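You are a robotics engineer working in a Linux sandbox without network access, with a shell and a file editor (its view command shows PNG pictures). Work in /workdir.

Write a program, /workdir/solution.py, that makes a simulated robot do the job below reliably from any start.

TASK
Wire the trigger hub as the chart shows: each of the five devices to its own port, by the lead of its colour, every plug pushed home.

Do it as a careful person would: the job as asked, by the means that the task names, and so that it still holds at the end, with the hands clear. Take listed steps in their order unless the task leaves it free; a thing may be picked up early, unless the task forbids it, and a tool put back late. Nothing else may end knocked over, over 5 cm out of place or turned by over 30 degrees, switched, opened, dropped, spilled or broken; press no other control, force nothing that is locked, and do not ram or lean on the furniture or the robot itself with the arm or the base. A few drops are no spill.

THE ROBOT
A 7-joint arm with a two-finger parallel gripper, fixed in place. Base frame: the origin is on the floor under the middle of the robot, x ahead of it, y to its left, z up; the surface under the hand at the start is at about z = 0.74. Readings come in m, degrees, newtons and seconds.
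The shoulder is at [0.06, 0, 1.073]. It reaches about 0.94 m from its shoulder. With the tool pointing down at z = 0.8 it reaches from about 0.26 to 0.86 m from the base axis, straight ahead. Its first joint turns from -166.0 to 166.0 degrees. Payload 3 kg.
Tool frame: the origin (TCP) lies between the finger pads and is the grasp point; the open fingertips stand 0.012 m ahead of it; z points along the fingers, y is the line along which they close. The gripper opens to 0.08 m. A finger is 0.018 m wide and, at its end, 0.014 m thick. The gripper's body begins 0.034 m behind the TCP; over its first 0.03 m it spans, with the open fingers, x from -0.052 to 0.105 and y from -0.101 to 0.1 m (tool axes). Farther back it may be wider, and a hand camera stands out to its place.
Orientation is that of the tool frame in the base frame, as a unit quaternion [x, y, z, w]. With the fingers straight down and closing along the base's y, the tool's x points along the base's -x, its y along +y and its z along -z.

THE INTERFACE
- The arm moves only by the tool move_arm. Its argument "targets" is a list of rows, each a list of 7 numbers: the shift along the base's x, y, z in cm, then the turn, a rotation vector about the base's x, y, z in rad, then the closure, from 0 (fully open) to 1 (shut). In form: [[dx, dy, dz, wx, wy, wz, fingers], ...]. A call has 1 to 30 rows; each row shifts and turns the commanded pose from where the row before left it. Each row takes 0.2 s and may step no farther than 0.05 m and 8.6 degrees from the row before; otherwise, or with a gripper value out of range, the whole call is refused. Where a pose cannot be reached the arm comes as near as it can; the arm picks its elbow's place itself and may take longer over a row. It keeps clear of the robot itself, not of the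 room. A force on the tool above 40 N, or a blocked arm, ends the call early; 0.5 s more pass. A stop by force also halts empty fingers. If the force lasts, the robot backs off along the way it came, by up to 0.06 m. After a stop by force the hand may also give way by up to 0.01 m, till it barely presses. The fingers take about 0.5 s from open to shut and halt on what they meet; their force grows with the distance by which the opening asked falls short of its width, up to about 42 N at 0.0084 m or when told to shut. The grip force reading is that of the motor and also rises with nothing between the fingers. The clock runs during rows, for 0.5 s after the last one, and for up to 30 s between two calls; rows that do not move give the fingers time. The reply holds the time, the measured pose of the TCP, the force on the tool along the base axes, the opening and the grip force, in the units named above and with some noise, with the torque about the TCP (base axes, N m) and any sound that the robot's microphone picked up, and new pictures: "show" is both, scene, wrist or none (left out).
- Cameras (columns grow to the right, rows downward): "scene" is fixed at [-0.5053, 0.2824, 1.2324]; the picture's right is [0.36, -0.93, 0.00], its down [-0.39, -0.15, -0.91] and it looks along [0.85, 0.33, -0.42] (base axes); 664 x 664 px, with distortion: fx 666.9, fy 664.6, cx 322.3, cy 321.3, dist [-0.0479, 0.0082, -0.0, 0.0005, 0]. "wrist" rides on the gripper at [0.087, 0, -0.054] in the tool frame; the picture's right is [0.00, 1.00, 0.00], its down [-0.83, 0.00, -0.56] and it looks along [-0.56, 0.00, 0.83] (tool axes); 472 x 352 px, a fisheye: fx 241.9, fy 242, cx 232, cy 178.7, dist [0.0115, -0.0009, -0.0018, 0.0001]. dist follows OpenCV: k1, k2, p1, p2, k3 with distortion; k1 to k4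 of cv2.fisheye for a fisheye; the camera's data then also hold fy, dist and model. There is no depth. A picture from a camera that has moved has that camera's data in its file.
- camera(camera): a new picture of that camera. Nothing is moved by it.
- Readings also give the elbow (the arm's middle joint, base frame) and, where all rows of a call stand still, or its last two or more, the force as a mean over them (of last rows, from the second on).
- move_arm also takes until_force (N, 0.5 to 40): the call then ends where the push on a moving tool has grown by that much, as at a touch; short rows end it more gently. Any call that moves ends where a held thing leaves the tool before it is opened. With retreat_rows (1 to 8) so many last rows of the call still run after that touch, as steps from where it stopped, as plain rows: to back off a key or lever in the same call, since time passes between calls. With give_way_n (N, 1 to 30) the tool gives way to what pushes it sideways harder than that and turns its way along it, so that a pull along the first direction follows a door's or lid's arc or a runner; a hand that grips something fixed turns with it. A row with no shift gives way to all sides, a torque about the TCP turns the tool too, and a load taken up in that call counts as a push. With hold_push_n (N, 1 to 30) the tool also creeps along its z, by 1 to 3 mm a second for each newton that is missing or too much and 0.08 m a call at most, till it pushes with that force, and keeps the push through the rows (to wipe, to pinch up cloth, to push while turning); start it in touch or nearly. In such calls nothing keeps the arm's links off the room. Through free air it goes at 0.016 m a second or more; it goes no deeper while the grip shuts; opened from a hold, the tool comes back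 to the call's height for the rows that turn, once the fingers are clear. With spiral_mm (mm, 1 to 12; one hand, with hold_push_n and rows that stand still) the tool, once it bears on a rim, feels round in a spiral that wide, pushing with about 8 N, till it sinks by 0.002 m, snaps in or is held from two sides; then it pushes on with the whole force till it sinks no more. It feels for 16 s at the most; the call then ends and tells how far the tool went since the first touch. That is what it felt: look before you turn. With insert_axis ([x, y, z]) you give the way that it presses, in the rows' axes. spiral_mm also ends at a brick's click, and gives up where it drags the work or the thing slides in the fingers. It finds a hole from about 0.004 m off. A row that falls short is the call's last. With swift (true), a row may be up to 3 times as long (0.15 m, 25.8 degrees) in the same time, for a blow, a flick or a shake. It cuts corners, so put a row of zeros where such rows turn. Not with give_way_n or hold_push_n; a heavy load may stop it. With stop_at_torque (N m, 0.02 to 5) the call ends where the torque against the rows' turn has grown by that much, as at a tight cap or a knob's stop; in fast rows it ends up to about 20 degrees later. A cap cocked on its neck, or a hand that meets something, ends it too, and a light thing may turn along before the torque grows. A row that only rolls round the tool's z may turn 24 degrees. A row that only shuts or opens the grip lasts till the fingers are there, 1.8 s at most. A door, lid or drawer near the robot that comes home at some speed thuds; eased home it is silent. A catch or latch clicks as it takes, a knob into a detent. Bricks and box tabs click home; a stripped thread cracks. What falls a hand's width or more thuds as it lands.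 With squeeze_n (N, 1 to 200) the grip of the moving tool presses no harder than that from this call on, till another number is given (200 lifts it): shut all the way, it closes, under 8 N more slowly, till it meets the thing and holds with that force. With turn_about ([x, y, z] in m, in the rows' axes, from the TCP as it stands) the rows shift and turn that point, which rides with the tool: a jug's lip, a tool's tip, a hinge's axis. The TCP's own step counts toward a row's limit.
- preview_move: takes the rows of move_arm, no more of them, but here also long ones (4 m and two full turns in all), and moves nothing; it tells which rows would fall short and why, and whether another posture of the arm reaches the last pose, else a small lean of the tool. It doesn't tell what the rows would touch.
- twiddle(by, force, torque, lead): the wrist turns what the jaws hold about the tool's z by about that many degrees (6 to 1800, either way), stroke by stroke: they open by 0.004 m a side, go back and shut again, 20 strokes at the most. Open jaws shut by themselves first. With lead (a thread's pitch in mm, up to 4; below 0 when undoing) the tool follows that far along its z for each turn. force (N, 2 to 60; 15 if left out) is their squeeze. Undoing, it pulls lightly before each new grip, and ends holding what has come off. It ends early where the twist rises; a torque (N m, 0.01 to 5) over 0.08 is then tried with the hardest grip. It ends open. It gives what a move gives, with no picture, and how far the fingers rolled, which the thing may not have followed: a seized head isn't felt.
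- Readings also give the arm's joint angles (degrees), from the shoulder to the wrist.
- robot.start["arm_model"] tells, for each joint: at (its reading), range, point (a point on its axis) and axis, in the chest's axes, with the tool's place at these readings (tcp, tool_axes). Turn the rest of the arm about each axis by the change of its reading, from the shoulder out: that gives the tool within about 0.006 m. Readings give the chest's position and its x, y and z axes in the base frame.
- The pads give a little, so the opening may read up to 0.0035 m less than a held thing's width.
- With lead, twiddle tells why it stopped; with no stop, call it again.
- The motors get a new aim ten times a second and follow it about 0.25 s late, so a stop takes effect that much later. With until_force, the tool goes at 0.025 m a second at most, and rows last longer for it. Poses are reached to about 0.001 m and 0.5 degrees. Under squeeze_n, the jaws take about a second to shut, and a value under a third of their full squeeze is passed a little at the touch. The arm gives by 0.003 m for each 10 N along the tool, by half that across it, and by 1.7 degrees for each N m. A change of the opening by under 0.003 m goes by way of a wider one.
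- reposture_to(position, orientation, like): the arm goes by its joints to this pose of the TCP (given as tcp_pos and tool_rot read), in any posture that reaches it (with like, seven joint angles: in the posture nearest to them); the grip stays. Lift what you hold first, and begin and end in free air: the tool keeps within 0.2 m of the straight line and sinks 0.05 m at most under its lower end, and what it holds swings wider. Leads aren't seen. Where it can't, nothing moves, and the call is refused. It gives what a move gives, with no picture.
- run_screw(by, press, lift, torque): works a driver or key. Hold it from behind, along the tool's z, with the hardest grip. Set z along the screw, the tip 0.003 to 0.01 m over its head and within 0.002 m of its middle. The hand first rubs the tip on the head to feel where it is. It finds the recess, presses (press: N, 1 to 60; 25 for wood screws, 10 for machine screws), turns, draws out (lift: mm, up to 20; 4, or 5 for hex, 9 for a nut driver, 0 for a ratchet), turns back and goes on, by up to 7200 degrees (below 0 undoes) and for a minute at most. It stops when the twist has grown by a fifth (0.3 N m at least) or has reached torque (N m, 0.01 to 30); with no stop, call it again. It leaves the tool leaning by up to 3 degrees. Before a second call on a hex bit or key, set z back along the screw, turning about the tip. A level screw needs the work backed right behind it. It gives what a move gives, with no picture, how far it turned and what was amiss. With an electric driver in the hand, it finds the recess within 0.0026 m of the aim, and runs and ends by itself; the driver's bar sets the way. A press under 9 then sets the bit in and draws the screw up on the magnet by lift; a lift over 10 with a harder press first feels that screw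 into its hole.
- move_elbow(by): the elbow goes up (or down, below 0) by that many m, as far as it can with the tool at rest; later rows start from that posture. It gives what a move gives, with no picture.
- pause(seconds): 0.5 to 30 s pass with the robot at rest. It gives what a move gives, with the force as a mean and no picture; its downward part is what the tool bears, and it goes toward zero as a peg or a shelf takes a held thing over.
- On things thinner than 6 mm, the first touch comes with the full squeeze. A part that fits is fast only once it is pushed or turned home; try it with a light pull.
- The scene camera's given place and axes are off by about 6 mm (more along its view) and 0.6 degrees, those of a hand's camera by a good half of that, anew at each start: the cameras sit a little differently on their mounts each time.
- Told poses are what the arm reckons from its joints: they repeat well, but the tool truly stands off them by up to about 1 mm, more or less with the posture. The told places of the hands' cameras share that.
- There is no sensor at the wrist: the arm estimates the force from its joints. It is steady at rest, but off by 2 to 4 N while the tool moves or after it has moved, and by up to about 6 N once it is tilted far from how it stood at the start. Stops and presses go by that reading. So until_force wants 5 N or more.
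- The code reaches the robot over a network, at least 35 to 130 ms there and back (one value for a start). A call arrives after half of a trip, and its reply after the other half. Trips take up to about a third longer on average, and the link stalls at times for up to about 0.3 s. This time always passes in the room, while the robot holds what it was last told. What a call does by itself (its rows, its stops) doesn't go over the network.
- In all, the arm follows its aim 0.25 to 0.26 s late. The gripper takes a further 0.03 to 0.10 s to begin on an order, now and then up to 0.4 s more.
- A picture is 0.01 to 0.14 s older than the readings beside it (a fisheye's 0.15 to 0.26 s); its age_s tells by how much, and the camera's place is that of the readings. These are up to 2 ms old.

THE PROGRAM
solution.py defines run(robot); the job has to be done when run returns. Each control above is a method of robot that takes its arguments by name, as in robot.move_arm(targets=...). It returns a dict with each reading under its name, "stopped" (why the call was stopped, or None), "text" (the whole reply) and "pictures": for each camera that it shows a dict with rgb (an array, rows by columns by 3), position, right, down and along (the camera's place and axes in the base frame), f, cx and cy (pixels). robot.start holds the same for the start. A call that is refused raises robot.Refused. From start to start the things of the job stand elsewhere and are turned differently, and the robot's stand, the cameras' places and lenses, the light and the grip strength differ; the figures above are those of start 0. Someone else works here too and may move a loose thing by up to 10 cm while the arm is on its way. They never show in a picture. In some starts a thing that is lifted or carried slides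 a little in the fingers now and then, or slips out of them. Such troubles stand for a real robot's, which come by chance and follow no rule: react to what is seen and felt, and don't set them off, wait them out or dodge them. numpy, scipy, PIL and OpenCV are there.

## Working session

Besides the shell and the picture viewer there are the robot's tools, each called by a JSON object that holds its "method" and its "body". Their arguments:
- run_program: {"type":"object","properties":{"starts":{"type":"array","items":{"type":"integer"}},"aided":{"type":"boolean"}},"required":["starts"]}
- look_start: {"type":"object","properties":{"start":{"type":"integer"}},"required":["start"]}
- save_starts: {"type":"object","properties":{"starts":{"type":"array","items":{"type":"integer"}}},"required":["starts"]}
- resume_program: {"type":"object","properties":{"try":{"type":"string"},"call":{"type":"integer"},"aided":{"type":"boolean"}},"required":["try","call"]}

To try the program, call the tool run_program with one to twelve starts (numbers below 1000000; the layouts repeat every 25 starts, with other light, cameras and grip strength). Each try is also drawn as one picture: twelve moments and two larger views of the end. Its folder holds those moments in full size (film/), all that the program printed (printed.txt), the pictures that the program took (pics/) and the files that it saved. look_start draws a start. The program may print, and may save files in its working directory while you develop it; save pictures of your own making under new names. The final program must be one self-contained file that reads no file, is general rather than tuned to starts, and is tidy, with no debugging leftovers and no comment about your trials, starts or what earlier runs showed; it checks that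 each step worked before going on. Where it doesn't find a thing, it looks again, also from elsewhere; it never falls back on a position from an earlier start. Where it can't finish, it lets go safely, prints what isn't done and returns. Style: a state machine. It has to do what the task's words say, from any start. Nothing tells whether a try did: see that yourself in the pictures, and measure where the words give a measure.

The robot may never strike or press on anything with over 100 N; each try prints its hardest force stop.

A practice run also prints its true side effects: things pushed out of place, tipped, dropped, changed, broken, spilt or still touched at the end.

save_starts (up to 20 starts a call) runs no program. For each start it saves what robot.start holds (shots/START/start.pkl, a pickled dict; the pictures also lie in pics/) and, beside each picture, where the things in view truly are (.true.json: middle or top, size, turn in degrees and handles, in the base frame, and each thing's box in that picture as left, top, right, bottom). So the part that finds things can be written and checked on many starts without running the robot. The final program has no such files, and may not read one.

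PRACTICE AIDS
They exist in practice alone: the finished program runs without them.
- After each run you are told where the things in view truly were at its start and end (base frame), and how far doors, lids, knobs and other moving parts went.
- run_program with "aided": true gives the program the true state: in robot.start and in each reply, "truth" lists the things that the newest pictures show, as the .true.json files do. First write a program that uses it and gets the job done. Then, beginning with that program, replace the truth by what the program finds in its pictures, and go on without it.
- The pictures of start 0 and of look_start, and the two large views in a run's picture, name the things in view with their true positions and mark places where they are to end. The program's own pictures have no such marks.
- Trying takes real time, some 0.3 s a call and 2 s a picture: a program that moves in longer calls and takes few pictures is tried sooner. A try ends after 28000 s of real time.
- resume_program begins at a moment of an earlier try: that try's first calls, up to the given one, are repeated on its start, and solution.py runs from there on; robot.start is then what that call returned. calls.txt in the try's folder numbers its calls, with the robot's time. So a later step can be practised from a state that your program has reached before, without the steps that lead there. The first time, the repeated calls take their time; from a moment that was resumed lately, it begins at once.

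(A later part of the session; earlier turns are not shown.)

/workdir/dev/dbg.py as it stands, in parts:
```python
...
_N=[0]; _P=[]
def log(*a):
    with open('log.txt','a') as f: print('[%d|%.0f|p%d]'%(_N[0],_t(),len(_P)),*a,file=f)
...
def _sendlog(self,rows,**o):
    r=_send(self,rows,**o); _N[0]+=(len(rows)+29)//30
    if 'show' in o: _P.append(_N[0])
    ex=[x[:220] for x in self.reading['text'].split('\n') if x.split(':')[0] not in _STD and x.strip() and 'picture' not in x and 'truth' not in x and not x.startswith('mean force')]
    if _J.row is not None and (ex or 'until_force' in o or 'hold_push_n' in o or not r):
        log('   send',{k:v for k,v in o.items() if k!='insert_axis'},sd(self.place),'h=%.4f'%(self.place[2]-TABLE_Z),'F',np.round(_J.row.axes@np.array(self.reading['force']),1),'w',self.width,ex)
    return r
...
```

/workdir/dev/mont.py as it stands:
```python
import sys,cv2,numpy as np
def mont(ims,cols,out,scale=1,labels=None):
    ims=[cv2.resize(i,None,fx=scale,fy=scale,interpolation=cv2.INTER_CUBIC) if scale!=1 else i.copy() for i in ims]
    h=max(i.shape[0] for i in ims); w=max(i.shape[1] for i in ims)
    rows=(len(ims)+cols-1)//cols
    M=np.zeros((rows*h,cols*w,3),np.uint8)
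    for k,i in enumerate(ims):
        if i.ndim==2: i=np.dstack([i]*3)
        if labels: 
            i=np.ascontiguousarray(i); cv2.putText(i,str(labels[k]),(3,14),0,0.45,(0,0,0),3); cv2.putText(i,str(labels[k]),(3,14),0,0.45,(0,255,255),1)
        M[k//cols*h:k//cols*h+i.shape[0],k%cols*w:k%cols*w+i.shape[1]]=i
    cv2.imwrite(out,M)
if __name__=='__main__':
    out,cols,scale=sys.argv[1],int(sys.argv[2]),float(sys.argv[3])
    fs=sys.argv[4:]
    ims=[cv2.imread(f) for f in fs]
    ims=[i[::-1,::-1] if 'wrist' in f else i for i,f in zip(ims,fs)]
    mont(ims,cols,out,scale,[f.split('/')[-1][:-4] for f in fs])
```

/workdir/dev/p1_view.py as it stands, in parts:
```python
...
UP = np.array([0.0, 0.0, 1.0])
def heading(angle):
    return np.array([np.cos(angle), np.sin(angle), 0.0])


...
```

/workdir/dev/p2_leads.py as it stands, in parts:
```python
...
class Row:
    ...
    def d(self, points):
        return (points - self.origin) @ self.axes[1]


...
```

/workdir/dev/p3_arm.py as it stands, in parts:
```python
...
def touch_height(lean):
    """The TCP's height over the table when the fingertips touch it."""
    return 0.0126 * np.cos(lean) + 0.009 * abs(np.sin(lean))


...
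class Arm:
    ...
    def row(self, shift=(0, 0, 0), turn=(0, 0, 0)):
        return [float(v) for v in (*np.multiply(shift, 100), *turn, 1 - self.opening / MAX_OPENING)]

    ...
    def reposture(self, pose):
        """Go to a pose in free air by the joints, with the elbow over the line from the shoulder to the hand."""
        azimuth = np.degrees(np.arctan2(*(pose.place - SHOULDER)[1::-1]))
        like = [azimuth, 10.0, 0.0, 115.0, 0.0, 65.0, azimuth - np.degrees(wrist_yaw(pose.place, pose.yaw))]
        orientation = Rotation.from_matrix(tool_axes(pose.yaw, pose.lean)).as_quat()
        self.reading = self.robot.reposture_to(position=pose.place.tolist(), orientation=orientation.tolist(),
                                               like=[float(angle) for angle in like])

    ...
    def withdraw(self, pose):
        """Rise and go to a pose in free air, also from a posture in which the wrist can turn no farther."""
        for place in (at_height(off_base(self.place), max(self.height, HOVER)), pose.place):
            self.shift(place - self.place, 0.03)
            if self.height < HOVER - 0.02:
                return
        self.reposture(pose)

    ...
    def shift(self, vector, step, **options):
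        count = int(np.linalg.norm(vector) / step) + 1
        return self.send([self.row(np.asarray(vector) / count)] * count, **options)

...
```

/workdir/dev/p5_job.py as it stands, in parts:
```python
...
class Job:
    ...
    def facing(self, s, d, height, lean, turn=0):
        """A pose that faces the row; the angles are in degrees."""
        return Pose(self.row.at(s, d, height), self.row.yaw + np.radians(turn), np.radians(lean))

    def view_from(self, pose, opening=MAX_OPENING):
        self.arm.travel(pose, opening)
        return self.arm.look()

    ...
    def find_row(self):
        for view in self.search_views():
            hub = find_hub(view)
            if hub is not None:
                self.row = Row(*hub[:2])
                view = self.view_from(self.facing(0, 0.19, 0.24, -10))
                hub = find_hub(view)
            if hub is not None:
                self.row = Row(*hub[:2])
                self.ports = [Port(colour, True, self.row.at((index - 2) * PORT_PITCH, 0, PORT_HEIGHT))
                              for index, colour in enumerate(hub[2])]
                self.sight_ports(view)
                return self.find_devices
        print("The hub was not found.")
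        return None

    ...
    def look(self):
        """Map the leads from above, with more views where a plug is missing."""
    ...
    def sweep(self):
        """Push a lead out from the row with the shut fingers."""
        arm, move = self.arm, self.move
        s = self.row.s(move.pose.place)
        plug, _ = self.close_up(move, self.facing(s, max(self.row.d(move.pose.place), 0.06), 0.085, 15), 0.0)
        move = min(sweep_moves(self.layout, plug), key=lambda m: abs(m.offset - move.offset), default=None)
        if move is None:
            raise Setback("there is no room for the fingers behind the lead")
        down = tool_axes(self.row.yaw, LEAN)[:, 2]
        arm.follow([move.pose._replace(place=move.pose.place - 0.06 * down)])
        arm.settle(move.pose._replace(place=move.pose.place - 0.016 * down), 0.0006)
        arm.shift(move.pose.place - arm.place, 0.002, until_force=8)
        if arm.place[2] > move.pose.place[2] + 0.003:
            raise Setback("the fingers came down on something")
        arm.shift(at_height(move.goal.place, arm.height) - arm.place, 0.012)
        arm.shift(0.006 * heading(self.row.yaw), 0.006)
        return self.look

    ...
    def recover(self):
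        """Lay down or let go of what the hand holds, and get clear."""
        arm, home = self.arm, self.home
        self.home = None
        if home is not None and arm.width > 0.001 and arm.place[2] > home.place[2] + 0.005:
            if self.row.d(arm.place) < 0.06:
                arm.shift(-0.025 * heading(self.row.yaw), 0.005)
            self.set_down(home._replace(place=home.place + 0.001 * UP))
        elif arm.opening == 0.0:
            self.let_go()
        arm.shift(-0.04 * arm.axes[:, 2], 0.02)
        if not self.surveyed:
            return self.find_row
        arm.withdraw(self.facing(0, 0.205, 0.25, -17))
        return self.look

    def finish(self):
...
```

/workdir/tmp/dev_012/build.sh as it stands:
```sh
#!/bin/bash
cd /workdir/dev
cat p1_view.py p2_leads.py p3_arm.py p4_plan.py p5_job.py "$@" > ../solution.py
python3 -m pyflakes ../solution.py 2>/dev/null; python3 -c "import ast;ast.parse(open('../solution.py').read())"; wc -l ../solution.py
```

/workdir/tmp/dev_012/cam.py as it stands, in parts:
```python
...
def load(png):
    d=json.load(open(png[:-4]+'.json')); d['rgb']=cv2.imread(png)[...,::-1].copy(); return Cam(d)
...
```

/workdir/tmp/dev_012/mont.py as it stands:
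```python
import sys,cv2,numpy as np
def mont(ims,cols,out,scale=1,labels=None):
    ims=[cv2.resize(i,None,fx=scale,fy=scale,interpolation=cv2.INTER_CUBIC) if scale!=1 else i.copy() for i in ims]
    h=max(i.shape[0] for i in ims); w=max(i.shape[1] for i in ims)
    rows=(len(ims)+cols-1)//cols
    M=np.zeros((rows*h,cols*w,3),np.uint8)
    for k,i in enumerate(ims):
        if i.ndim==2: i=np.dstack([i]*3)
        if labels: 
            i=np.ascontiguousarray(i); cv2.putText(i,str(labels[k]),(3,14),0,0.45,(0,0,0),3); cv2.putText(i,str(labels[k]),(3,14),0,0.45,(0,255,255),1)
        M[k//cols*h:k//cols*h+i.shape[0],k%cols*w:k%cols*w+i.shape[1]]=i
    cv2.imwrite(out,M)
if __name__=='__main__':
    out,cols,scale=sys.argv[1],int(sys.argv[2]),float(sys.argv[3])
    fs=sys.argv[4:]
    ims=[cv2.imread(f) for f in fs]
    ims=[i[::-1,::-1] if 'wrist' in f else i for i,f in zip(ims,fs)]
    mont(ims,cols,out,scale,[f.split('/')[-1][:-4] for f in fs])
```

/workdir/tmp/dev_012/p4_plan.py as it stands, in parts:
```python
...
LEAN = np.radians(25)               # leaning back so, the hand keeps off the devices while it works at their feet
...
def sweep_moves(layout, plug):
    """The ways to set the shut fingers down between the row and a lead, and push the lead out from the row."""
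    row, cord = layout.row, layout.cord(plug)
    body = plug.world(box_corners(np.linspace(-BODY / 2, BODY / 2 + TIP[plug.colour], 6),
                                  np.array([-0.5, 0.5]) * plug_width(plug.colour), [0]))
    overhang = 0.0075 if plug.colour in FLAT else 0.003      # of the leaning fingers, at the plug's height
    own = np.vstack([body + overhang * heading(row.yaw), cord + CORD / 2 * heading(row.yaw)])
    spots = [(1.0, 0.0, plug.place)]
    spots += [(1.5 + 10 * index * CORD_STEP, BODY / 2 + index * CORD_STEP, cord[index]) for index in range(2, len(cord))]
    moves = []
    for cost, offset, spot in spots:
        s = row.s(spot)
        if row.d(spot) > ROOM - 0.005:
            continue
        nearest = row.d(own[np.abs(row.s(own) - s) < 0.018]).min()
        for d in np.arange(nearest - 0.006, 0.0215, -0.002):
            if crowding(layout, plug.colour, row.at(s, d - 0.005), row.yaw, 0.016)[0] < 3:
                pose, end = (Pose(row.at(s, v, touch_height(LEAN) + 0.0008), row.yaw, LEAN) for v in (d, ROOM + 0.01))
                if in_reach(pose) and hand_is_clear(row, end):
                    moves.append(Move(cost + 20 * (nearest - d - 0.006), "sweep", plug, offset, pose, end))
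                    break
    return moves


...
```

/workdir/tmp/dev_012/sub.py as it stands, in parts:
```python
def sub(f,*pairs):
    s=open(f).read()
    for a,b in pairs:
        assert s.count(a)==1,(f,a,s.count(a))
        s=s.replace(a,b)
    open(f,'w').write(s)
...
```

```bash
cd /workdir/dev; head -8 ../runs/013_start36/log.txt | cut -c1-420; ls ../runs/013_start36/pics | head -20; grep -n -B4 -A6 "passed its limit" ../runs/013_start25/log.txt | cut -c1-330
```

```text
[1|9|p0]    send {} (0.064,0.238) h=0.2650 F [-1.   0.  -0.5] w 0.0799 ["out of reach, approached as far as the arm can: row 12 (row 12: the arm would meet the robot's body; short by 0.006 m and 2.0 degrees)"]
[1|9|p0] find_row RAISED Setback('the arm fell short of its goal')
[2|10|p0]    send {} (0.063,0.238) h=0.2662 F [-0.4 -1.  -0.5] w 0.0799 ["out of reach, approached as far as the arm can: row 1 (row 1: the arm would meet the robot's body; short by 0.019 m and 0.0 degrees)"]
[3|16|p0]    send {} (0.063,0.238) h=0.2662 F [0.9 1.1 0.9] w 0.0799 ["out of reach, approached as far as the arm can: row 3 (row 3: the arm would meet the robot's body; short by 0.021 m and 6.0 degrees)"]
[3|16|p0] find_row RAISED Setback('the arm fell short of its goal')
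[4|17|p0]    send {} (0.063,0.237) h=0.2726 F [-0.8 -0.4 -1.5] w 0.0799 ["out of reach, approached as far as the arm can: row 1 (row 1: the arm would meet the robot's body; short by 0.007 m and 0.0 degrees)"]
[5|22|p0]    send {} (0.063,0.237) h=0.2726 F [-0.3  1.1 -0.8] w 0.0799 ["out of reach, approached as far as the arm can: row 3 (row 3: the arm would meet the robot's body; short by 0.021 m and 6.0 degrees)"]
[5|22|p0] find_row RAISED Setback('the arm fell short of its goal')
000_scene.json
000_scene.png
000_wrist.json
000_wrist.png
38-[134|242|p41] lanes {'green': 0.345, 'purple': 0.305, 'red': 0.265, 'blue': 0.225}
39-[134|242|p41] choose -> sweep ('sweep', 'blue', '0.000', '(-0.126,0.050)', '0', '(-0.126,0.135)', '1.48') q [73.4, 45.9, -5.1, 88.1, 4.9, 46.1, -23.5]
40-[136|245|p42]    fit ['LYING'] blue m=0.96 d [ 0.6 -0.2 -0. ] 1.1 -0.0 err [-0.3 -0.  -0. ] yaw -0 pitch -0.0 tilt 90 ft [0.74, 0.753] | prior 
41-[140|251|p42]    send {'until_force': 8} (-0.126,0.051) h=0.0157 F [ 2.6 -0.9 -0.7] w 0.0 []
42:[142|254|p42]    send {} (-0.126,0.133) h=0.0151 F [ 2.4 -1.7  0.1] w 0.0 ['stopped in row 2: the force on the tool passed its limit at 40 N (the readings are from after the stop); the commanded pose is now the measured one']
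43-[146|262|p44] choose -> relay ('plug', 'blue', '0.000', '(-0.109,0.152)', '65', '(-0.110,0.225)', '0.36') q [78.3, 11.3, 12.8, 114.2, -2.5, 71.9, 2.3]
44-[148|267|p45]    fit ['LYING'] blue m=0.74 d [ 0.2  0.3 -0. ] -0.1 0.0 err [-1.   0.8 -0. ] yaw -1 pitch 0.0 tilt 90 ft [0.74, 0.753] | prior 
45-[153|273|p45]    send {'until_force': 10} (-0.109,0.152) h=0.0158 F [2.1 0.1 1.2] w 0.0249 []
46-[157|279|p45]    send {'until_force': 8} (-0.110,0.225) h=0.0173 F [ 2.1 -0.1  0.8] w 0.0162 []
47-[162|288|p47] choose -> sweep ('sweep', 'blue', '0.030', '(0.240,0.032)', '0', '(0.240,0.135)', '1.66') q [75.6, 11.2, 15.5, 114.5, -2.8, 71.6, 2.5]
48-[164|292|p48]    fit ['LYING'] blue m=0.85 d [ 0.4  0.2 -0. ] 2.6 -0.0 err [-1.5 -0.  -0. ] yaw -0 pitch -0.0 tilt 90 ft [0.74, 0.753] | prior 
```

View /workdir/runs/013_start36/film.png

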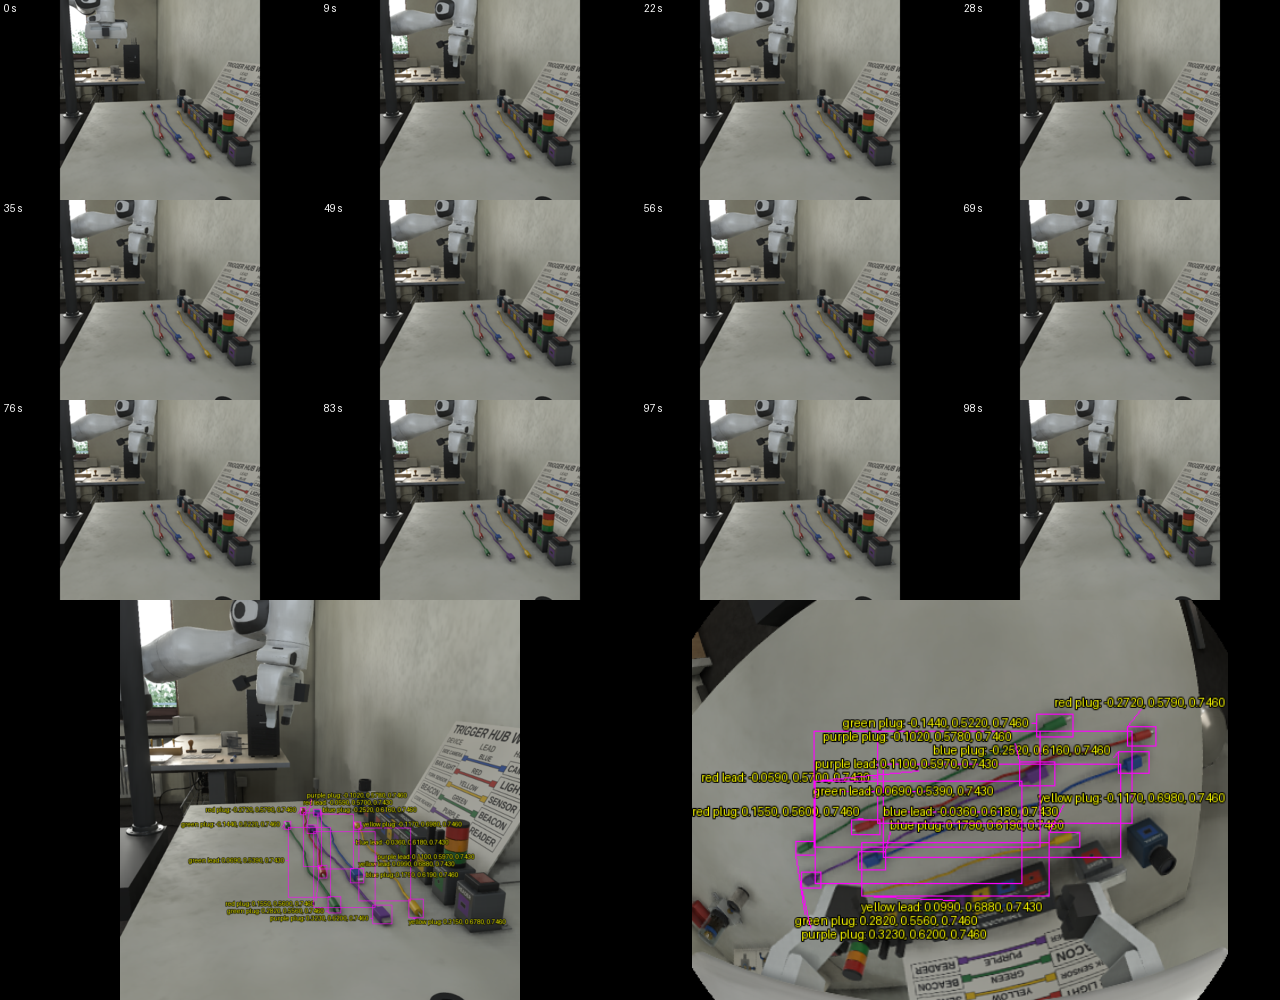

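```bash
cd /workdir/dev && python3 - <<'E'
from sub import *
sub('p5_job.py',
('''                view = self.view_from(self.facing(0, 0.19, 0.24, -10))
''','''                self.arm.reposture(self.facing(0, 0.19, 0.24, -10))
                view = self.arm.look()
'''),
('''        if not self.surveyed:
            return self.find_row
        arm.withdraw(self.facing(0, 0.205, 0.25, -17))
        return self.look
''','''        arm.withdraw(arm.pose if self.row is None else self.facing(0, 0.205, 0.25, -17))
        return self.look if self.surveyed else self.find_row
'''),
('arm.shift(0.006 * heading(self.row.yaw), 0.006)','arm.shift(0.006 * heading(self.row.yaw) + 0.005 * UP, 0.008)'))
sub('p4_plan.py',('touch_height(LEAN) + 0.0008','touch_height(LEAN) + 0.0012'))
sub('dbg.py',("    if 'show' in o: _P.append(_N[0])","    if 'show' in o:\n        _P.append(_N[0]); q=self.reading['joint angles']\n        if abs(q[1]*np.sin(np.radians(q[2])))>35: log('   STRAY',q)"))
E
./build.sh dbg.py
```

```text
1358 ../solution.py
```

{"method": "run_program", "body": {"starts": [36,26,27,28,31,32,33,54], "aided": true}}

```text
start 36: the program ran to its end; ended at 39 s after 54 calls; force stops 0; side effects: none; picture: runs/014_start36/film.png
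truly, at the start (base frame, m): blue lead middle [-0.036, 0.618, 0.743]; blue plug middle [-0.252, 0.616, 0.746], turned 90.0 degrees; blue plug middle [0.179, 0.619, 0.746], turned -88.0 degrees; red lead middle [-0.059, 0.57, 0.743]; red plug middle [-0.272, 0.579, 0.746], turned 87.0 degrees; red plug middle [0.155, 0.56, 0.746], turned -93.0 degrees; yellow lead middle [0.099, 0.688, 0.743]; yellow plug middle [0.315, 0.678, 0.746], turned -93.0 degrees; yellow plug middle [-0.117, 0.698, 0.746], turned 87.0 degrees; green lead middle [0.069, 0.539, 0.743]; green plug middle [0.282, 0.556, 0.746], turned -85.0 degrees; green plug middle [-0.144, 0.522, 0.746], turned 95.0 degrees; purple lead middle [0.11, 0.597, 0.743]; purple plug middle [0.323, 0.62, 0.746], turned -83.0 degrees; purple plug middle [-0.102, 0.578, 0.746], turned 96.0 degrees
truly, at the end (base frame, m): blue lead middle [-0.036, 0.618, 0.743]; blue plug middle [-0.252, 0.616, 0.746], turned 90.0 degrees; blue plug middle [0.179, 0.619, 0.746], turned -88.0 degrees; red lead middle [-0.059, 0.57, 0.743]; red plug middle [-0.272, 0.579, 0.746], turned 87.0 degrees; red plug middle [0.155, 0.56, 0.746], turned -93.0 degrees; yellow lead middle [0.099, 0.688, 0.743]; yellow plug middle [0.315, 0.678, 0.746], turned -93.0 degrees; yellow plug middle [-0.117, 0.698, 0.746], turned 87.0 degrees; green lead middle [0.069, 0.539, 0.743]; green plug middle [0.282, 0.556, 0.746], turned -85.0 degrees; green plug middle [-0.144, 0.522, 0.746], turned 95.0 degrees; purple lead middle [0.11, 0.597, 0.743]; purple plug middle [0.323, 0.62, 0.746], turned -83.0 degrees; purple plug middle [-0.102, 0.578, 0.746], turned 96.0 degrees; wiring chart middle [0.035, 0.924, 0.873], turned 0.0 degrees
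find_row: it found no way there; nothing moved
recover: it found no way there; nothing moved
recover: it found no way there; nothing moved
recover: it found no way there; nothing moved
recover: it found no way there; nothing moved
recover: it found no way there; nothing moved
recover: it found no way there; nothing moved
recover: it found no way there; nothing moved
recover: it found no way there; nothing moved
recover: it found no way there; nothing moved
recover: it found no way there; nothing moved
recover: it found no way there; nothing moved
recover: it found no way there; nothing moved
recover: it found no way there; nothing moved
finish: the arm fell short of its goal
Not wired at both ends: red, yellow, green, blue, purple
time 38.5 effort {} setbacks 14

start 26: the program ran to its end; ended at 936 s after 540 calls; force stops 0; side effects: none; picture: runs/014_start26/film.png
truly, at the start (base frame, m): blue lead middle [0.61, -0.072, 0.743]; blue plug middle [0.617, 0.143, 0.746], turned -2.0 degrees; blue plug middle [0.6, -0.287, 0.746], turned 178.0 degrees; red lead middle [0.506, -0.038, 0.743]; red plug middle [0.49, 0.175, 0.746], turned 4.0 degrees; red plug middle [0.522, -0.251, 0.746], turned -176.0 degrees; yellow lead middle [0.644, -0.196, 0.743]; yellow plug middle [0.647, -0.412, 0.746], turned -179.0 degrees; yellow plug middle [0.641, 0.02, 0.746], turned 1.0 degrees; green lead middle [0.458, -0.19, 0.743]; green plug middle [0.488, -0.402, 0.746], turned -172.0 degrees; green plug middle [0.429, 0.022, 0.746], turned 8.0 degrees; purple lead middle [0.555, -0.211, 0.743]; purple plug middle [0.572, -0.423, 0.746], turned -175.0 degrees; purple plug middle [0.536, 0.002, 0.746], turned 5.0 degrees
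truly, at the end (base frame, m): blue lead middle [0.571, 0.028, 0.754]; blue plug middle [0.667, 0.155, 0.772], turned -90.0 degrees; blue plug middle [0.667, -0.093, 0.772], turned -90.0 degrees; red lead middle [0.554, 0.0, 0.756]; red plug middle [0.666, 0.05, 0.772], turned -90.0 degrees; red plug middle [0.666, -0.051, 0.772], turned -90.0 degrees; yellow lead middle [0.558, -0.224, 0.756]; yellow plug middle [0.668, -0.305, 0.772], turned 89.0 degrees; yellow plug middle [0.668, -0.135, 0.772], turned 90.0 degrees; green lead middle [0.558, -0.306, 0.757]; green plug middle [0.666, -0.38, 0.772], turned -90.0 degrees; green plug middle [0.666, -0.219, 0.772], turned -90.0 degrees; purple lead middle [0.578, -0.318, 0.759]; purple plug middle [0.665, -0.46, 0.772], turned -90.0 degrees; purple plug middle [0.665, -0.177, 0.772], turned -89.0 degrees; wiring chart middle [0.87, -0.188, 0.873], turned -89.0 degrees
All five devices are wired to the hub.
time 936.4 effort {'green': 4, 'red': 4, 'purple': 5, 'blue': 7, 'yellow': 5} setbacks 0

start 27: the program ran to its end; ended at 988 s after 583 calls; force stops 0; side effects: none; picture: runs/014_start27/film.png
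truly, at the start (base frame, m): blue lead middle [0.614, -0.104, 0.743]; blue plug middle [0.636, 0.11, 0.746], turned -6.0 degrees; blue plug middle [0.59, -0.319, 0.746], turned 174.0 degrees; red lead middle [0.5, -0.137, 0.743]; red plug middle [0.473, 0.075, 0.746], turned 7.0 degrees; red plug middle [0.527, -0.349, 0.746], turned -173.0 degrees; yellow lead middle [0.61, -0.311, 0.743]; yellow plug middle [0.61, -0.527, 0.746], turned -179.0 degrees; yellow plug middle [0.605, -0.095, 0.746], turned 3.0 degrees; green lead middle [0.445, -0.272, 0.743]; green plug middle [0.493, -0.48, 0.746], turned -167.0 degrees; green plug middle [0.398, -0.063, 0.746], turned 13.0 degrees; purple lead middle [0.559, -0.201, 0.743]; purple plug middle [0.557, -0.414, 0.746], turned 180.0 degrees; purple plug middle [0.559, 0.013, 0.746], turned 0.0 degrees
truly, at the end (base frame, m): blue lead middle [0.57, -0.073, 0.754]; blue plug middle [0.667, 0.055, 0.772], turned -90.0 degrees; blue plug middle [0.667, -0.193, 0.772], turned -90.0 degrees; red lead middle [0.554, -0.099, 0.755]; red plug middle [0.666, -0.05, 0.772], turned -90.0 degrees; red plug middle [0.666, -0.151, 0.772], turned -90.0 degrees; yellow lead middle [0.559, -0.317, 0.754]; yellow plug middle [0.668, -0.405, 0.772], turned -90.0 degrees; yellow plug middle [0.668, -0.235, 0.772], turned -90.0 degrees; green lead middle [0.558, -0.406, 0.756]; green plug middle [0.666, -0.48, 0.772], turned -90.0 degrees; green plug middle [0.666, -0.319, 0.772], turned -90.0 degrees; purple lead middle [0.578, -0.418, 0.758]; purple plug middle [0.665, -0.56, 0.772], turned -90.0 degrees; purple plug middle [0.665, -0.277, 0.772], turned -90.0 degrees; wiring chart middle [0.874, -0.2, 0.873], turned -91.0 degrees
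aim: the plug has slid in the fingers
recover: the arm fell short of its goal
look: the arm fell short of its goal
look: the arm fell short of its goal
All five devices are wired to the hub.
time 987.8 effort {'green': 4, 'red': 4, 'purple': 4, 'yellow': 7, 'blue': 6} setbacks 4

start 28: the program ran to its end; ended at 3036 s after 1503 calls; force stops 0; side effects: none; picture: runs/014_start28/film.png
truly, at the start (base frame, m): blue lead middle [0.248, 0.631, 0.743]; blue plug middle [0.032, 0.636, 0.746], turned 88.0 degrees; blue plug middle [0.463, 0.624, 0.746], turned -92.0 degrees; red lead middle [0.038, 0.563, 0.743]; red plug middle [-0.176, 0.567, 0.746], turned 89.0 degrees; red plug middle [0.251, 0.559, 0.746], turned -91.0 degrees; yellow lead middle [0.309, 0.673, 0.743]; yellow plug middle [0.525, 0.66, 0.746], turned -93.0 degrees; yellow plug middle [0.094, 0.684, 0.746], turned 87.0 degrees; green lead middle [0.344, 0.53, 0.743]; green plug middle [0.557, 0.545, 0.746], turned -86.0 degrees; green plug middle [0.131, 0.516, 0.746], turned 94.0 degrees; purple lead middle [0.235, 0.592, 0.743]; purple plug middle [0.449, 0.586, 0.746], turned -91.0 degrees; purple plug middle [0.022, 0.596, 0.746], turned 89.0 degrees
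truly, at the end (base frame, m): blue lead middle [0.022, 0.621, 0.754]; blue plug middle [-0.105, 0.717, 0.772], turned 0.0 degrees; blue plug middle [0.143, 0.718, 0.772], turned 0.0 degrees; red lead middle [0.043, 0.604, 0.755]; red plug middle [0.0, 0.716, 0.772], turned 0.0 degrees; red plug middle [0.101, 0.716, 0.772], turned 0.0 degrees; yellow lead middle [0.268, 0.61, 0.753]; yellow plug middle [0.355, 0.718, 0.772], turned 0.0 degrees; yellow plug middle [0.185, 0.718, 0.772], turned 0.0 degrees; green lead middle [0.33, 0.598, 0.754]; green plug middle [0.43, 0.716, 0.772], turned 180.0 degrees; green plug middle [0.336, 0.628, 0.747], turned 153.0 degrees; purple lead middle [0.371, 0.628, 0.756]; purple plug middle [0.51, 0.716, 0.772], turned 0.0 degrees; purple plug middle [0.228, 0.714, 0.772], turned 3.0 degrees; wiring chart middle [0.157, 0.923, 0.873], turned 0.0 degrees
pick: there is no room for the fingers beside the plug
insert: the plug did not go into the green port of the device
relay: the green lead is not where it was
relay: the green lead is not where it was
sweep: the green lead is not where it was
relay: the green lead is not where it was
sweep: the green lead is not where it was
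relay: the fingers came down on something
relay: the green lead is not where it was
Not wired at both ends: green, purple
time 3036.2 effort {'green': 16, 'red': 4, 'purple': 16, 'blue': 5, 'yellow': 7} setbacks 9

start 31: the program ran to its end; ended at 989 s after 581 calls; force stops 0; side effects: none; picture: runs/014_start31/film.png
truly, at the start (base frame, m): blue lead middle [0.595, -0.166, 0.743]; blue plug middle [0.583, 0.049, 0.746], turned 2.0 degrees; blue plug middle [0.617, -0.381, 0.746], turned -174.0 degrees; red lead middle [0.529, -0.17, 0.743]; red plug middle [0.533, 0.043, 0.746], turned -5.0 degrees; red plug middle [0.565, -0.379, 0.746], turned -162.0 degrees; yellow lead middle [0.629, -0.157, 0.743]; yellow plug middle [0.638, -0.373, 0.746], turned -175.0 degrees; yellow plug middle [0.627, 0.059, 0.746], turned 0.0 degrees; green lead middle [0.497, -0.336, 0.743]; green plug middle [0.533, -0.546, 0.746], turned -171.0 degrees; green plug middle [0.464, -0.125, 0.746], turned 10.0 degrees; purple lead middle [0.578, -0.348, 0.743]; purple plug middle [0.622, -0.557, 0.746], turned -168.0 degrees; purple plug middle [0.534, -0.14, 0.746], turned 12.0 degrees
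truly, at the end (base frame, m): blue lead middle [0.57, -0.073, 0.753]; blue plug middle [0.667, 0.055, 0.771], turned -90.0 degrees; blue plug middle [0.667, -0.193, 0.771], turned -90.0 degrees; red lead middle [0.554, -0.099, 0.756]; red plug middle [0.666, -0.05, 0.772], turned -90.0 degrees; red plug middle [0.666, -0.151, 0.772], turned -90.0 degrees; yellow lead middle [0.559, -0.316, 0.754]; yellow plug middle [0.668, -0.405, 0.772], turned -90.0 degrees; yellow plug middle [0.668, -0.235, 0.772], turned -90.0 degrees; green lead middle [0.557, -0.406, 0.755]; green plug middle [0.665, -0.48, 0.772], turned -90.0 degrees; green plug middle [0.666, -0.319, 0.771], turned -90.0 degrees; purple lead middle [0.579, -0.418, 0.757]; purple plug middle [0.665, -0.56, 0.772], turned -90.0 degrees; purple plug middle [0.665, -0.277, 0.772], turned -90.0 degrees; wiring chart middle [0.878, -0.21, 0.873], turned -90.0 degrees
relay: the fingers came down on something
All five devices are wired to the hub.
time 989.0 effort {'green': 4, 'red': 4, 'purple': 5, 'blue': 8, 'yellow': 4} setbacks 1

start 32: the program ran to its end; ended at 910 s after 521 calls; force stops 0; side effects: none; picture: runs/014_start32/film.png
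truly, at the start (base frame, m): blue lead middle [-0.057, 0.663, 0.743]; blue plug middle [-0.27, 0.626, 0.746], turned 100.0 degrees; blue plug middle [0.155, 0.698, 0.746], turned -80.0 degrees; red lead middle [-0.003, 0.556, 0.743]; red plug middle [-0.217, 0.55, 0.746], turned 91.0 degrees; red plug middle [0.211, 0.561, 0.746], turned -89.0 degrees; yellow lead middle [0.131, 0.638, 0.744]; yellow plug middle [0.341, 0.588, 0.746], turned -103.0 degrees; yellow plug middle [-0.079, 0.689, 0.747], turned 77.0 degrees; green lead middle [0.066, 0.478, 0.743]; green plug middle [0.275, 0.524, 0.746], turned -78.0 degrees; green plug middle [-0.143, 0.433, 0.746], turned 102.0 degrees; purple lead middle [0.051, 0.615, 0.744]; purple plug middle [0.265, 0.628, 0.747], turned -90.0 degrees; purple plug middle [-0.161, 0.599, 0.746], turned 92.0 degrees; new element middle [0.565, 0.605, 0.765], turned 0.0 degrees
truly, at the end (base frame, m): blue lead middle [-0.126, 0.621, 0.754]; blue plug middle [-0.255, 0.717, 0.772], turned 0.0 degrees; blue plug middle [-0.007, 0.717, 0.771], turned 0.0 degrees; red lead middle [-0.101, 0.604, 0.756]; red plug middle [-0.15, 0.716, 0.772], turned 1.0 degrees; red plug middle [-0.049, 0.716, 0.772], turned 0.0 degrees; yellow lead middle [0.117, 0.609, 0.754]; yellow plug middle [0.205, 0.718, 0.772], turned 0.0 degrees; yellow plug middle [0.035, 0.718, 0.772], turned 0.0 degrees; green lead middle [0.206, 0.607, 0.756]; green plug middle [0.28, 0.716, 0.772], turned 0.0 degrees; green plug middle [0.119, 0.716, 0.772], turned 0.0 degrees; purple lead middle [0.218, 0.629, 0.758]; purple plug middle [0.36, 0.715, 0.771], turned 0.0 degrees; purple plug middle [0.077, 0.715, 0.772], turned 0.0 degrees; wiring chart middle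 [0.06, 0.924, 0.873], turned -1.0 degrees
All five devices are wired to the hub.
time 909.8 effort {'green': 4, 'red': 4, 'purple': 5, 'yellow': 6, 'blue': 3} setbacks 0

start 33: the program ran to its end; ended at 1077 s after 617 calls; force stops 0; side effects: none; picture: runs/014_start33/film.png
truly, at the start (base frame, m): blue lead middle [0.608, 0.034, 0.744]; blue plug middle [0.626, 0.249, 0.746], turned -7.0 degrees; blue plug middle [0.596, -0.182, 0.746], turned 177.0 degrees; red lead middle [0.508, -0.02, 0.743]; red plug middle [0.507, 0.193, 0.746], turned 0.0 degrees; red plug middle [0.508, -0.234, 0.746], turned -180.0 degrees; yellow lead middle [0.586, -0.121, 0.743]; yellow plug middle [0.541, -0.333, 0.746], turned 169.0 degrees; yellow plug middle [0.627, 0.09, 0.746], turned -11.0 degrees; green lead middle [0.431, -0.094, 0.743]; green plug middle [0.435, -0.308, 0.746], turned -179.0 degrees; green plug middle [0.426, 0.12, 0.746], turned 1.0 degrees; purple lead middle [0.563, -0.108, 0.744]; purple plug middle [0.591, -0.32, 0.746], turned -175.0 degrees; purple plug middle [0.53, 0.102, 0.746], turned 8.0 degrees
truly, at the end (base frame, m): blue lead middle [0.573, 0.121, 0.753]; blue plug middle [0.667, 0.255, 0.772], turned -90.0 degrees; blue plug middle [0.667, 0.007, 0.772], turned -91.0 degrees; red lead middle [0.554, 0.101, 0.756]; red plug middle [0.666, 0.15, 0.772], turned -90.0 degrees; red plug middle [0.666, 0.049, 0.772], turned -90.0 degrees; yellow lead middle [0.588, -0.082, 0.754]; yellow plug middle [0.668, -0.205, 0.772], turned -90.0 degrees; yellow plug middle [0.668, -0.035, 0.772], turned -90.0 degrees; green lead middle [0.557, -0.206, 0.755]; green plug middle [0.665, -0.28, 0.772], turned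 -90.0 degrees; green plug middle [0.666, -0.119, 0.772], turned -90.0 degrees; purple lead middle [0.58, -0.219, 0.754]; purple plug middle [0.665, -0.36, 0.772], turned -90.0 degrees; purple plug middle [0.665, -0.077, 0.772], turned -89.0 degrees; wiring chart middle [0.874, -0.009, 0.873], turned -91.0 degrees
All five devices are wired to the hub.
time 1076.9 effort {'green': 4, 'red': 4, 'purple': 6, 'yellow': 7, 'blue': 8} setbacks 0

start 54: the program ran to its end; ended at 967 s after 537 calls; force stops 0; side effects: none; picture: runs/014_start54/film.png
truly, at the start (base frame, m): blue lead middle [0.085, 0.636, 0.743]; blue plug middle [-0.131, 0.641, 0.746], turned 89.0 degrees; blue plug middle [0.3, 0.63, 0.746], turned -91.0 degrees; red lead middle [0.097, 0.523, 0.743]; red plug middle [-0.113, 0.488, 0.746], turned 98.0 degrees; red plug middle [0.308, 0.554, 0.746], turned -83.0 degrees; yellow lead middle [0.17, 0.661, 0.743]; yellow plug middle [0.385, 0.645, 0.746], turned -94.0 degrees; yellow plug middle [-0.046, 0.675, 0.746], turned 86.0 degrees; green lead middle [0.049, 0.545, 0.744]; green plug middle [0.258, 0.503, 0.746], turned -102.0 degrees; green plug middle [-0.161, 0.578, 0.746], turned 82.0 degrees; purple lead middle [0.21, 0.584, 0.743]; purple plug middle [0.424, 0.583, 0.746], turned -90.0 degrees; purple plug middle [-0.003, 0.583, 0.746], turned 90.0 degrees
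truly, at the end (base frame, m): blue lead middle [-0.028, 0.62, 0.754]; blue plug middle [-0.155, 0.717, 0.771], turned 0.0 degrees; blue plug middle [0.093, 0.717, 0.772], turned 0.0 degrees; red lead middle [-0.001, 0.603, 0.755]; red plug middle [-0.05, 0.716, 0.772], turned 0.0 degrees; red plug middle [0.051, 0.716, 0.771], turned 0.0 degrees; yellow lead middle [0.216, 0.609, 0.754]; yellow plug middle [0.305, 0.718, 0.772], turned 0.0 degrees; yellow plug middle [0.135, 0.718, 0.772], turned 0.0 degrees; green lead middle [0.306, 0.607, 0.756]; green plug middle [0.38, 0.715, 0.772], turned 0.0 degrees; green plug middle [0.219, 0.716, 0.772], turned 0.0 degrees; purple lead middle [0.318, 0.629, 0.758]; purple plug middle [0.46, 0.715, 0.772], turned 0.0 degrees; purple plug middle [0.177, 0.715, 0.772], turned 0.0 degrees; wiring chart middle [0.135, 0.924, 0.873], turned 0.0 degrees
All five devices are wired to the hub.
time 967.2 effort {'green': 4, 'red': 4, 'purple': 4, 'blue': 5, 'yellow': 5} setbacks 0
```

```bash
cd /workdir/dev; head -12 ../runs/014_start36/log.txt | cut -c1-330; python3 -c "
import pickle,glob,numpy as np
for s in range(12):
    try: d=pickle.load(open(f'../shots/{s}/start.pkl','rb'))
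    except Exception as e: print(s,e); continue
    print(s,d['tcp_pos'],np.round(d['tool_rot'],2),d['joint angles'],d['elbow'],d['pictures']['scene']['position'])
"; cp ../runs/014_start36/pics/000_scene.png /workdir/tmp/a.png; ls ../runs/014_start36/film
```

```text
[0|0|p0] find_row RAISED Refused('it found no way there; nothing moved')
[3|10|p0]    send {} (0.028,0.225) h=0.2647 F [ 1.2 -0.6 -0.1] w 0.0799 ["out of reach, approached as far as the arm can: row 11 (row 11: the arm would meet the robot's body; short by 0.009 m and 0.0 degrees)"]
[3|10|p0] recover RAISED Refused('it found no way there; nothing moved')
[4|11|p0]    send {} (0.029,0.225) h=0.2726 F [ 0.1 -1.1 -0.1] w 0.0799 ["out of reach, approached as far as the arm can: row 1 (row 1: the arm would meet the robot's body; short by 0.005 m and 0.0 degrees)"]
[6|12|p0]    send {} (0.029,0.225) h=0.2726 F [-0.2 -0.6  0.1] w 0.0799 ["out of reach, approached as far as the arm can: row 1 (row 1: the arm would meet the robot's body; short by 0.021 m and 0.0 degrees)"]
[6|12|p0] recover RAISED Refused('it found no way there; nothing moved')
[7|13|p0]    send {} (0.029,0.225) h=0.2726 F [-0.  -0.4 -0.4] w 0.0799 ["out of reach, approached as far as the arm can: row 1 (row 1: the arm would meet the robot's body; short by 0.013 m and 0.0 degrees)"]
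[9|15|p0]    send {} (0.029,0.225) h=0.2726 F [-0.2  0.1 -0.7] w 0.0799 ["out of reach, approached as far as the arm can: row 1 (row 1: the arm would meet the robot's body; short by 0.021 m and 0.0 degrees)"]
[9|15|p0] recover RAISED Refused('it found no way there; nothing moved')
[10|16|p0]    send {} (0.029,0.225) h=0.2726 F [-0.1 -0.1 -0.1] w 0.0799 ["out of reach, approached as far as the arm can: row 1 (row 1: the arm would meet the robot's body; short by 0.013 m and 0.0 degrees)"]
[12|17|p0]    send {} (0.029,0.225) h=0.2726 F [ 0.1  0.6 -0.5] w 0.0799 ["out of reach, approached as far as the arm can: row 1 (row 1: the arm would meet the robot's body; short by 0.021 m and 0.0 degrees)"]
[12|17|p0] recover RAISED Refused('it found no way there; nothing moved')
0 [0.2378, 0.4977, 1.0034] [-0.  1.  0.  0.] [69.1, 1.3, 1.3, 127.5, -0.1, 51.2, 70.3] [0.0901, 0.084, 1.3872] [-0.5053  0.2824  1.2324]
1 [0.4007, 0.0915, 1.0685] [0. 1. 0. 0.] [14.6, -35.2, 0.3, 152.6, 0.3, 62.4, 14.7] [-0.0512, -0.0279, 1.379] [0.2234 0.6221 1.2151]
2 [0.389, 0.1301, 1.08] [ 0.  1. -0.  0.] [25.0, -35.5, -3.1, 151.0, -2.1, 64.6, 23.4] [-0.0439, -0.0529, 1.3781] [ 0.1584 -0.9515  1.2386]
3 [0.0856, 0.5077, 1.0527] [-0.  1.  0.  0.] [71.7, -5.8, 15.1, 128.0, 1.6, 57.5, 85.5] [0.0539, 0.052, 1.3951] [0.9779 0.2317 1.1409]
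4 [0.1022, 0.4609, 1.075] [-0.  1. -0.  0.] [70.7, -15.0, 13.4, 134.1, 3.9, 60.6, 81.6] [0.041, 0.0019, 1.3987] [-0.6455  0.2943  1.1165]
5 [0.073, 0.5396, 1.064] [-0.  1.  0.  0.] [86.4, -0.9, 2.2, 120.7, 0.1, 60.2, 88.5] [0.0618, 0.0779, 1.39] [0.874  0.2768 1.1078]
6 [0.175, -0.3562, 1.0389] [ 0.  1.  0. -0.] [-71.0, -28.6, -1.0, 152.2, -0.6, 56.5, -71.6] [0.0329, 0.0741, 1.3899] [0.1284 0.458  1.2616]
7 [-0.0389, 0.4329, 1.008] [ 0.  1. -0.  0.] [56.2, -18.5, 46.0, 142.6, 16.9, 51.9, 90.0] [-0.0151, -0.005, 1.3912] [0.8394 0.3032 1.0607]
8 [0.3294, -0.3555, 1.0865] [0. 1. 0. 0.] [0.6, -28.1, -48.3, 134.9, -22.4, 66.4, -34.6] [-0.04, -0.0628, 1.378] [ 0.1868 -0.8111  1.0966]
9 [0.4113, -0.1613, 1.0905] [0. 1. 0. 0.] [-23.4, -29.4, -1.1, 145.0, -0.5, 64.5, -24.2] [-0.0171, 0.0319, 1.389] [ 0.0636 -0.8145  1.1945]
10 [0.4315, 0.2218, 1.0656] [0. 1. 0. 0.] [29.1, -19.4, 1.7, 140.3, 0.6, 59.2, 30.3] [0.0351, -0.0108, 1.398] [ 0.2585 -0.9388  1.2424]
11 [-0.1937, 0.3619, 1.0198] [ 0.  1.  0. -0.] [54.1, -37.6, 66.6, 140.1, 39.0, 63.1, 95.3] [-0.0989, -0.0911, 1.3431] [-0.7356  0.2796  1.1704]
00_0s.png
01_5s.png
02_5s.png
03_11s.png
04_16s.png
05_21s.png
06_21s.png
07_27s.png
08_32s.png
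09_37s.png
10_37s.png
11_39s.png
```

```bash
cd /workdir/dev && grep  "choose\|RAISED\|insert\|inspect\|lanes\|STRAY" ../runs/014_start28/log.txt | sed -e 's/ q \[.*//' | cut -c1-190 | head -90; python3 -c "
import glob,cv2
from mont import mont
fs=sorted(glob.glob('../runs/014_start28/map_*.png'))[:32]
mont([cv2.imread(f) for f in fs],4,'/workdir/tmp/m.png',0.9,['']*len(fs))
"
```

```text
[42|68|p21] choose -> assign_lane False
[42|68|p21] lanes {'green': 0.345}
[42|68|p21] choose -> relay ('plug', 'green', '0.000', '(0.054,0.214)', '93', '(0.080,0.345)', '0.02')
[68|121|p29]    STRAY [37.7, 63.0, 47.1, 65.3, -18.5, 73.5, -105.1]
[68|121|p29] inspect [('the green port of the hub', False, 0.0), ('the green port of the device', False, 0.0)]
[68|121|p29] choose -> assign_lane False
[68|121|p29] lanes {'green': 0.345, 'red': 0.305}
[68|121|p29] choose -> relay ('plug', 'red', '0.000', '(-0.066,0.171)', '90', '(-0.110,0.305)', '0.03')
[91|172|p37] inspect [('the green port of the hub', False, 0.0), ('the green port of the device', False, 0.0)]
[91|172|p37] choose -> relay ('plug', 'red', '0.000', '(0.292,0.169)', '72', '(0.325,0.305)', '0.01')
[115|225|p45]    STRAY [34.5, 66.7, 54.2, 64.9, -25.7, 75.0, -101.8]
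[115|225|p45] inspect [('the green port of the hub', False, 0.0), ('the green port of the device', False, 0.0)]
[115|225|p45] choose -> assign_lane False
[115|225|p45] lanes {'green': 0.345, 'red': 0.305, 'purple': 0.265}
[115|225|p45] choose -> relay ('plug', 'purple', '0.000', '(-0.265,0.144)', '93', '(-0.340,0.265)', '0.03')
[117|228|p46]    STRAY [22.9, 58.2, 43.6, 85.2, -45.5, 55.6, -103.3]
[138|281|p53]    STRAY [43.2, 58.9, 36.8, 65.4, -8.1, 72.6, -109.6]
[138|281|p53] inspect [('the green port of the hub', False, 0.0), ('the green port of the device', False, 0.0)]
[138|281|p53] choose -> relay ('plug', 'purple', '0.000', '(0.066,0.141)', '70', '(0.094,0.265)', '0.02')
[164|335|p61]    STRAY [33.8, 68.3, 57.0, 64.4, -28.8, 76.4, -100.9]
[164|335|p61] inspect [('the green port of the hub', False, 0.0), ('the green port of the device', False, 0.0)]
[164|335|p61] choose -> assign_lane False
[164|335|p61] lanes {'green': 0.345, 'red': 0.305, 'purple': 0.265, 'blue': 0.225}
[164|335|p61] choose -> sweep ('sweep', 'blue', '0.000', '(0.150,0.070)', '0', '(0.150,0.135)', '1.00')
[185|381|p69]    STRAY [32.3, 70.3, 60.7, 64.5, -32.9, 77.1, -99.0]
[185|381|p69] inspect [('the green port of the hub', False, 0.0), ('the green port of the device', False, 0.0)]
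[185|381|p69] choose -> relay ('plug', 'blue', '0.000', '(0.142,0.152)', '110', '(0.310,0.225)', '0.02')
[187|385|p70]    STRAY [35.7, 51.3, 57.2, 115.9, -59.9, 48.9, -71.1]
[211|436|p77] inspect [('the green port of the hub', False, 0.0), ('the green port of the device', False, 0.0)]
[211|436|p77] choose -> relay ('plug', 'blue', '0.000', '(-0.103,0.123)', '106', '(-0.124,0.225)', '0.03')
[236|486|p85]    STRAY [34.6, 66.8, 54.6, 64.9, -26.2, 75.2, -102.1]
[236|486|p85] inspect [('the green port of the hub', False, 0.0), ('the green port of the device', False, 0.0)]
[236|486|p85] choose -> assign_lane False
[236|486|p85] lanes {'green': 0.345, 'red': 0.305, 'purple': 0.265, 'blue': 0.225, 'yellow': 0.155}
[236|486|p85] choose -> sweep ('sweep', 'yellow', '0.000', '(0.089,0.030)', '0', '(0.089,0.135)', '1.00')
[260|535|p93]    STRAY [32.4, 69.8, 59.8, 64.7, -31.8, 76.4, -99.6]
[260|535|p93] inspect [('the green port of the hub', False, 0.0), ('the green port of the device', False, 0.0)]
[260|535|p93] choose -> sweep ('sweep', 'yellow', '0.000', '(-0.331,0.053)', '0', '(-0.331,0.135)', '1.00')
[262|541|p94]    STRAY [32.3, 68.9, 38.1, 60.3, -33.6, 49.0, -24.8]
[284|586|p101] inspect [('the green port of the hub', False, 0.0), ('the green port of the device', False, 0.0)]
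[284|586|p101] choose -> relay ('plug', 'yellow', '0.000', '(-0.314,0.145)', '59', '(-0.340,0.140)', '0.03')
[308|636|p109]    STRAY [35.5, 65.3, 51.7, 65.2, -23.4, 74.3, -103.2]
[308|636|p109] inspect [('the green port of the hub', False, 0.0), ('the green port of the device', False, 0.0)]
[308|636|p109] choose -> relay ('plug', 'yellow', '0.000', '(-0.341,0.139)', '87', '(-0.352,0.155)', '0.03')
[310|640|p110]    STRAY [27.2, 64.5, 38.8, 67.8, -40.3, 61.1, -107.9]
[331|686|p117] inspect [('the green port of the hub', False, 0.0), ('the green port of the device', False, 0.0)]
[331|686|p117] choose -> pick ('wire', 'yellow', '0.000', '(-0.345,0.154)', '-89', None, '-2.00')
[333|694|p118] pick RAISED Setback('there is no room for the fingers beside the plug')
[350|736|p125]    STRAY [41.3, 60.2, 40.2, 65.2, -11.9, 73.1, -107.9]
[350|736|p125] inspect [('the green port of the hub', False, 0.0), ('the green port of the device', False, 0.0)]
[350|736|p125] choose -> pick ('wire', 'yellow', '0.000', '(-0.345,0.154)', '-91', None, '-2.00')
[366|767|p128] insert the yellow port of the device snap True gap 0.2 -> release
[385|808|p136]    STRAY [42.3, 58.6, 37.5, 66.6, -8.7, 71.5, -109.6]
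[385|808|p136] inspect [('the green port of the hub', False, 0.0), ('the yellow port of the device', True, 0.0), ('the green port of the device', False, 0.0)]
[385|808|p136] choose -> pick ('wire', 'yellow', '0.000', '(0.136,0.140)', '63', None, '-2.00')
[402|836|p139] insert the yellow port of the hub snap True gap 0.1 -> release
[421|876|p147] inspect [('the green port of the hub', False, 0.0), ('the yellow port of the hub', True, 0.0), ('the green port of the device', False, 0.0)]
[421|876|p147] choose -> pick ('wire', 'blue', '0.000', '(-0.118,0.225)', '-88', None, '-2.00')
[437|907|p150] insert the blue port of the hub snap True gap 1.3 -> release
[452|938|p156] inspect [('the blue port of the hub', True, 0.0)]
[452|938|p156] choose -> pick ('wire', 'blue', '0.000', '(0.343,0.217)', '78', None, '-2.00')
[471|967|p159] insert the blue port of the device snap True gap 1.9 -> release
[490|1009|p167] inspect [('the green port of the hub', False, 0.0), ('the green port of the device', False, 0.0), ('the blue port of the device', True, 0.0)]
[490|1009|p167] choose -> pick ('wire', 'green', '0.000', '(-0.308,0.193)', '-65', None, '-2.00')
[506|1040|p170] insert the green port of the device snap True gap -0.0 -> release
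[519|1064|p175] inspect [('the green port of the device', False, 0.0)]
[519|1064|p175] choose -> relay ('plug', 'purple', '0.000', '(-0.328,0.264)', '-90', '(-0.320,0.210)', '0.24')
[545|1116|p183]    STRAY [42.8, 59.2, 37.4, 65.1, -8.7, 72.8, -109.4]
[545|1116|p183] inspect [('the green port of the hub', False, 0.0), ('the green port of the device', False, 0.0)]
[545|1116|p183] choose -> pick ('wire', 'purple', '0.000', '(-0.316,0.210)', '-82', None, '-2.00')
[564|1150|p186] insert the purple port of the device snap True gap 0.1 -> release
[585|1196|p195]    STRAY [32.3, 69.6, 59.8, 65.0, -32.0, 76.5, -99.5]
[585|1196|p195] inspect [('the green port of the hub', False, 0.0), ('the green port of the device', False, 0.0), ('the purple port of the device', True, 0.0)]
[585|1196|p195] choose -> pick ('wire', 'purple', '0.000', '(-0.016,0.252)', '107', None, '-2.00')
[587|1200|p196]    STRAY [9.4, 42.0, 59.7, 132.8, -61.6, 41.1, -82.2]
[589|1202|p197]    STRAY [4.4, 60.4, 62.1, 121.5, -43.6, 54.2, -102.5]
[604|1225|p198] insert the purple port of the hub snap True gap 1.1 -> release
[621|1262|p205]    STRAY [32.7, 68.7, 58.3, 65.2, -30.1, 76.0, -100.3]
[623|1265|p206]    STRAY [31.4, 67.6, 60.7, 72.4, -31.7, 72.1, -95.7]
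[623|1265|p206] inspect [('the green port of the hub', False, 0.0), ('the purple port of the hub', True, 0.0), ('the green port of the device', False, 0.0)]
[623|1265|p206] choose -> pick ('wire', 'red', '0.000', '(-0.095,0.296)', '-96', None, '-2.00')
[639|1296|p209] insert the red port of the hub snap True gap -1.8 -> release
[658|1338|p217] inspect [('the green port of the hub', False, 0.0), ('the red port of the hub', True, 0.0), ('the green port of the device', False, 0.0)]
[658|1338|p217] choose -> pick ('wire', 'red', '0.000', '(0.352,0.301)', '112', None, '-2.00')
[676|1368|p220] insert the red port of the device snap True gap 0.0 -> release
[695|1410|p228] inspect [('the green port of the hub', False, 0.0), ('the red port of the device', True, 0.0), ('the green port of the device', False, 0.0)]
[695|1410|p228] choose -> pick ('wire', 'green', '0.000', '(0.006,0.327)', '126', None, '-2.00')
[716|1456|p231] insert the green port of the device snap False gap 102.0 -> aim
[726|1486|p232] insert the green port of the device snap False gap 100.4 -> aim
[735|1514|p233] insert RAISED Setback('the plug did not go into the green port of the device')
```

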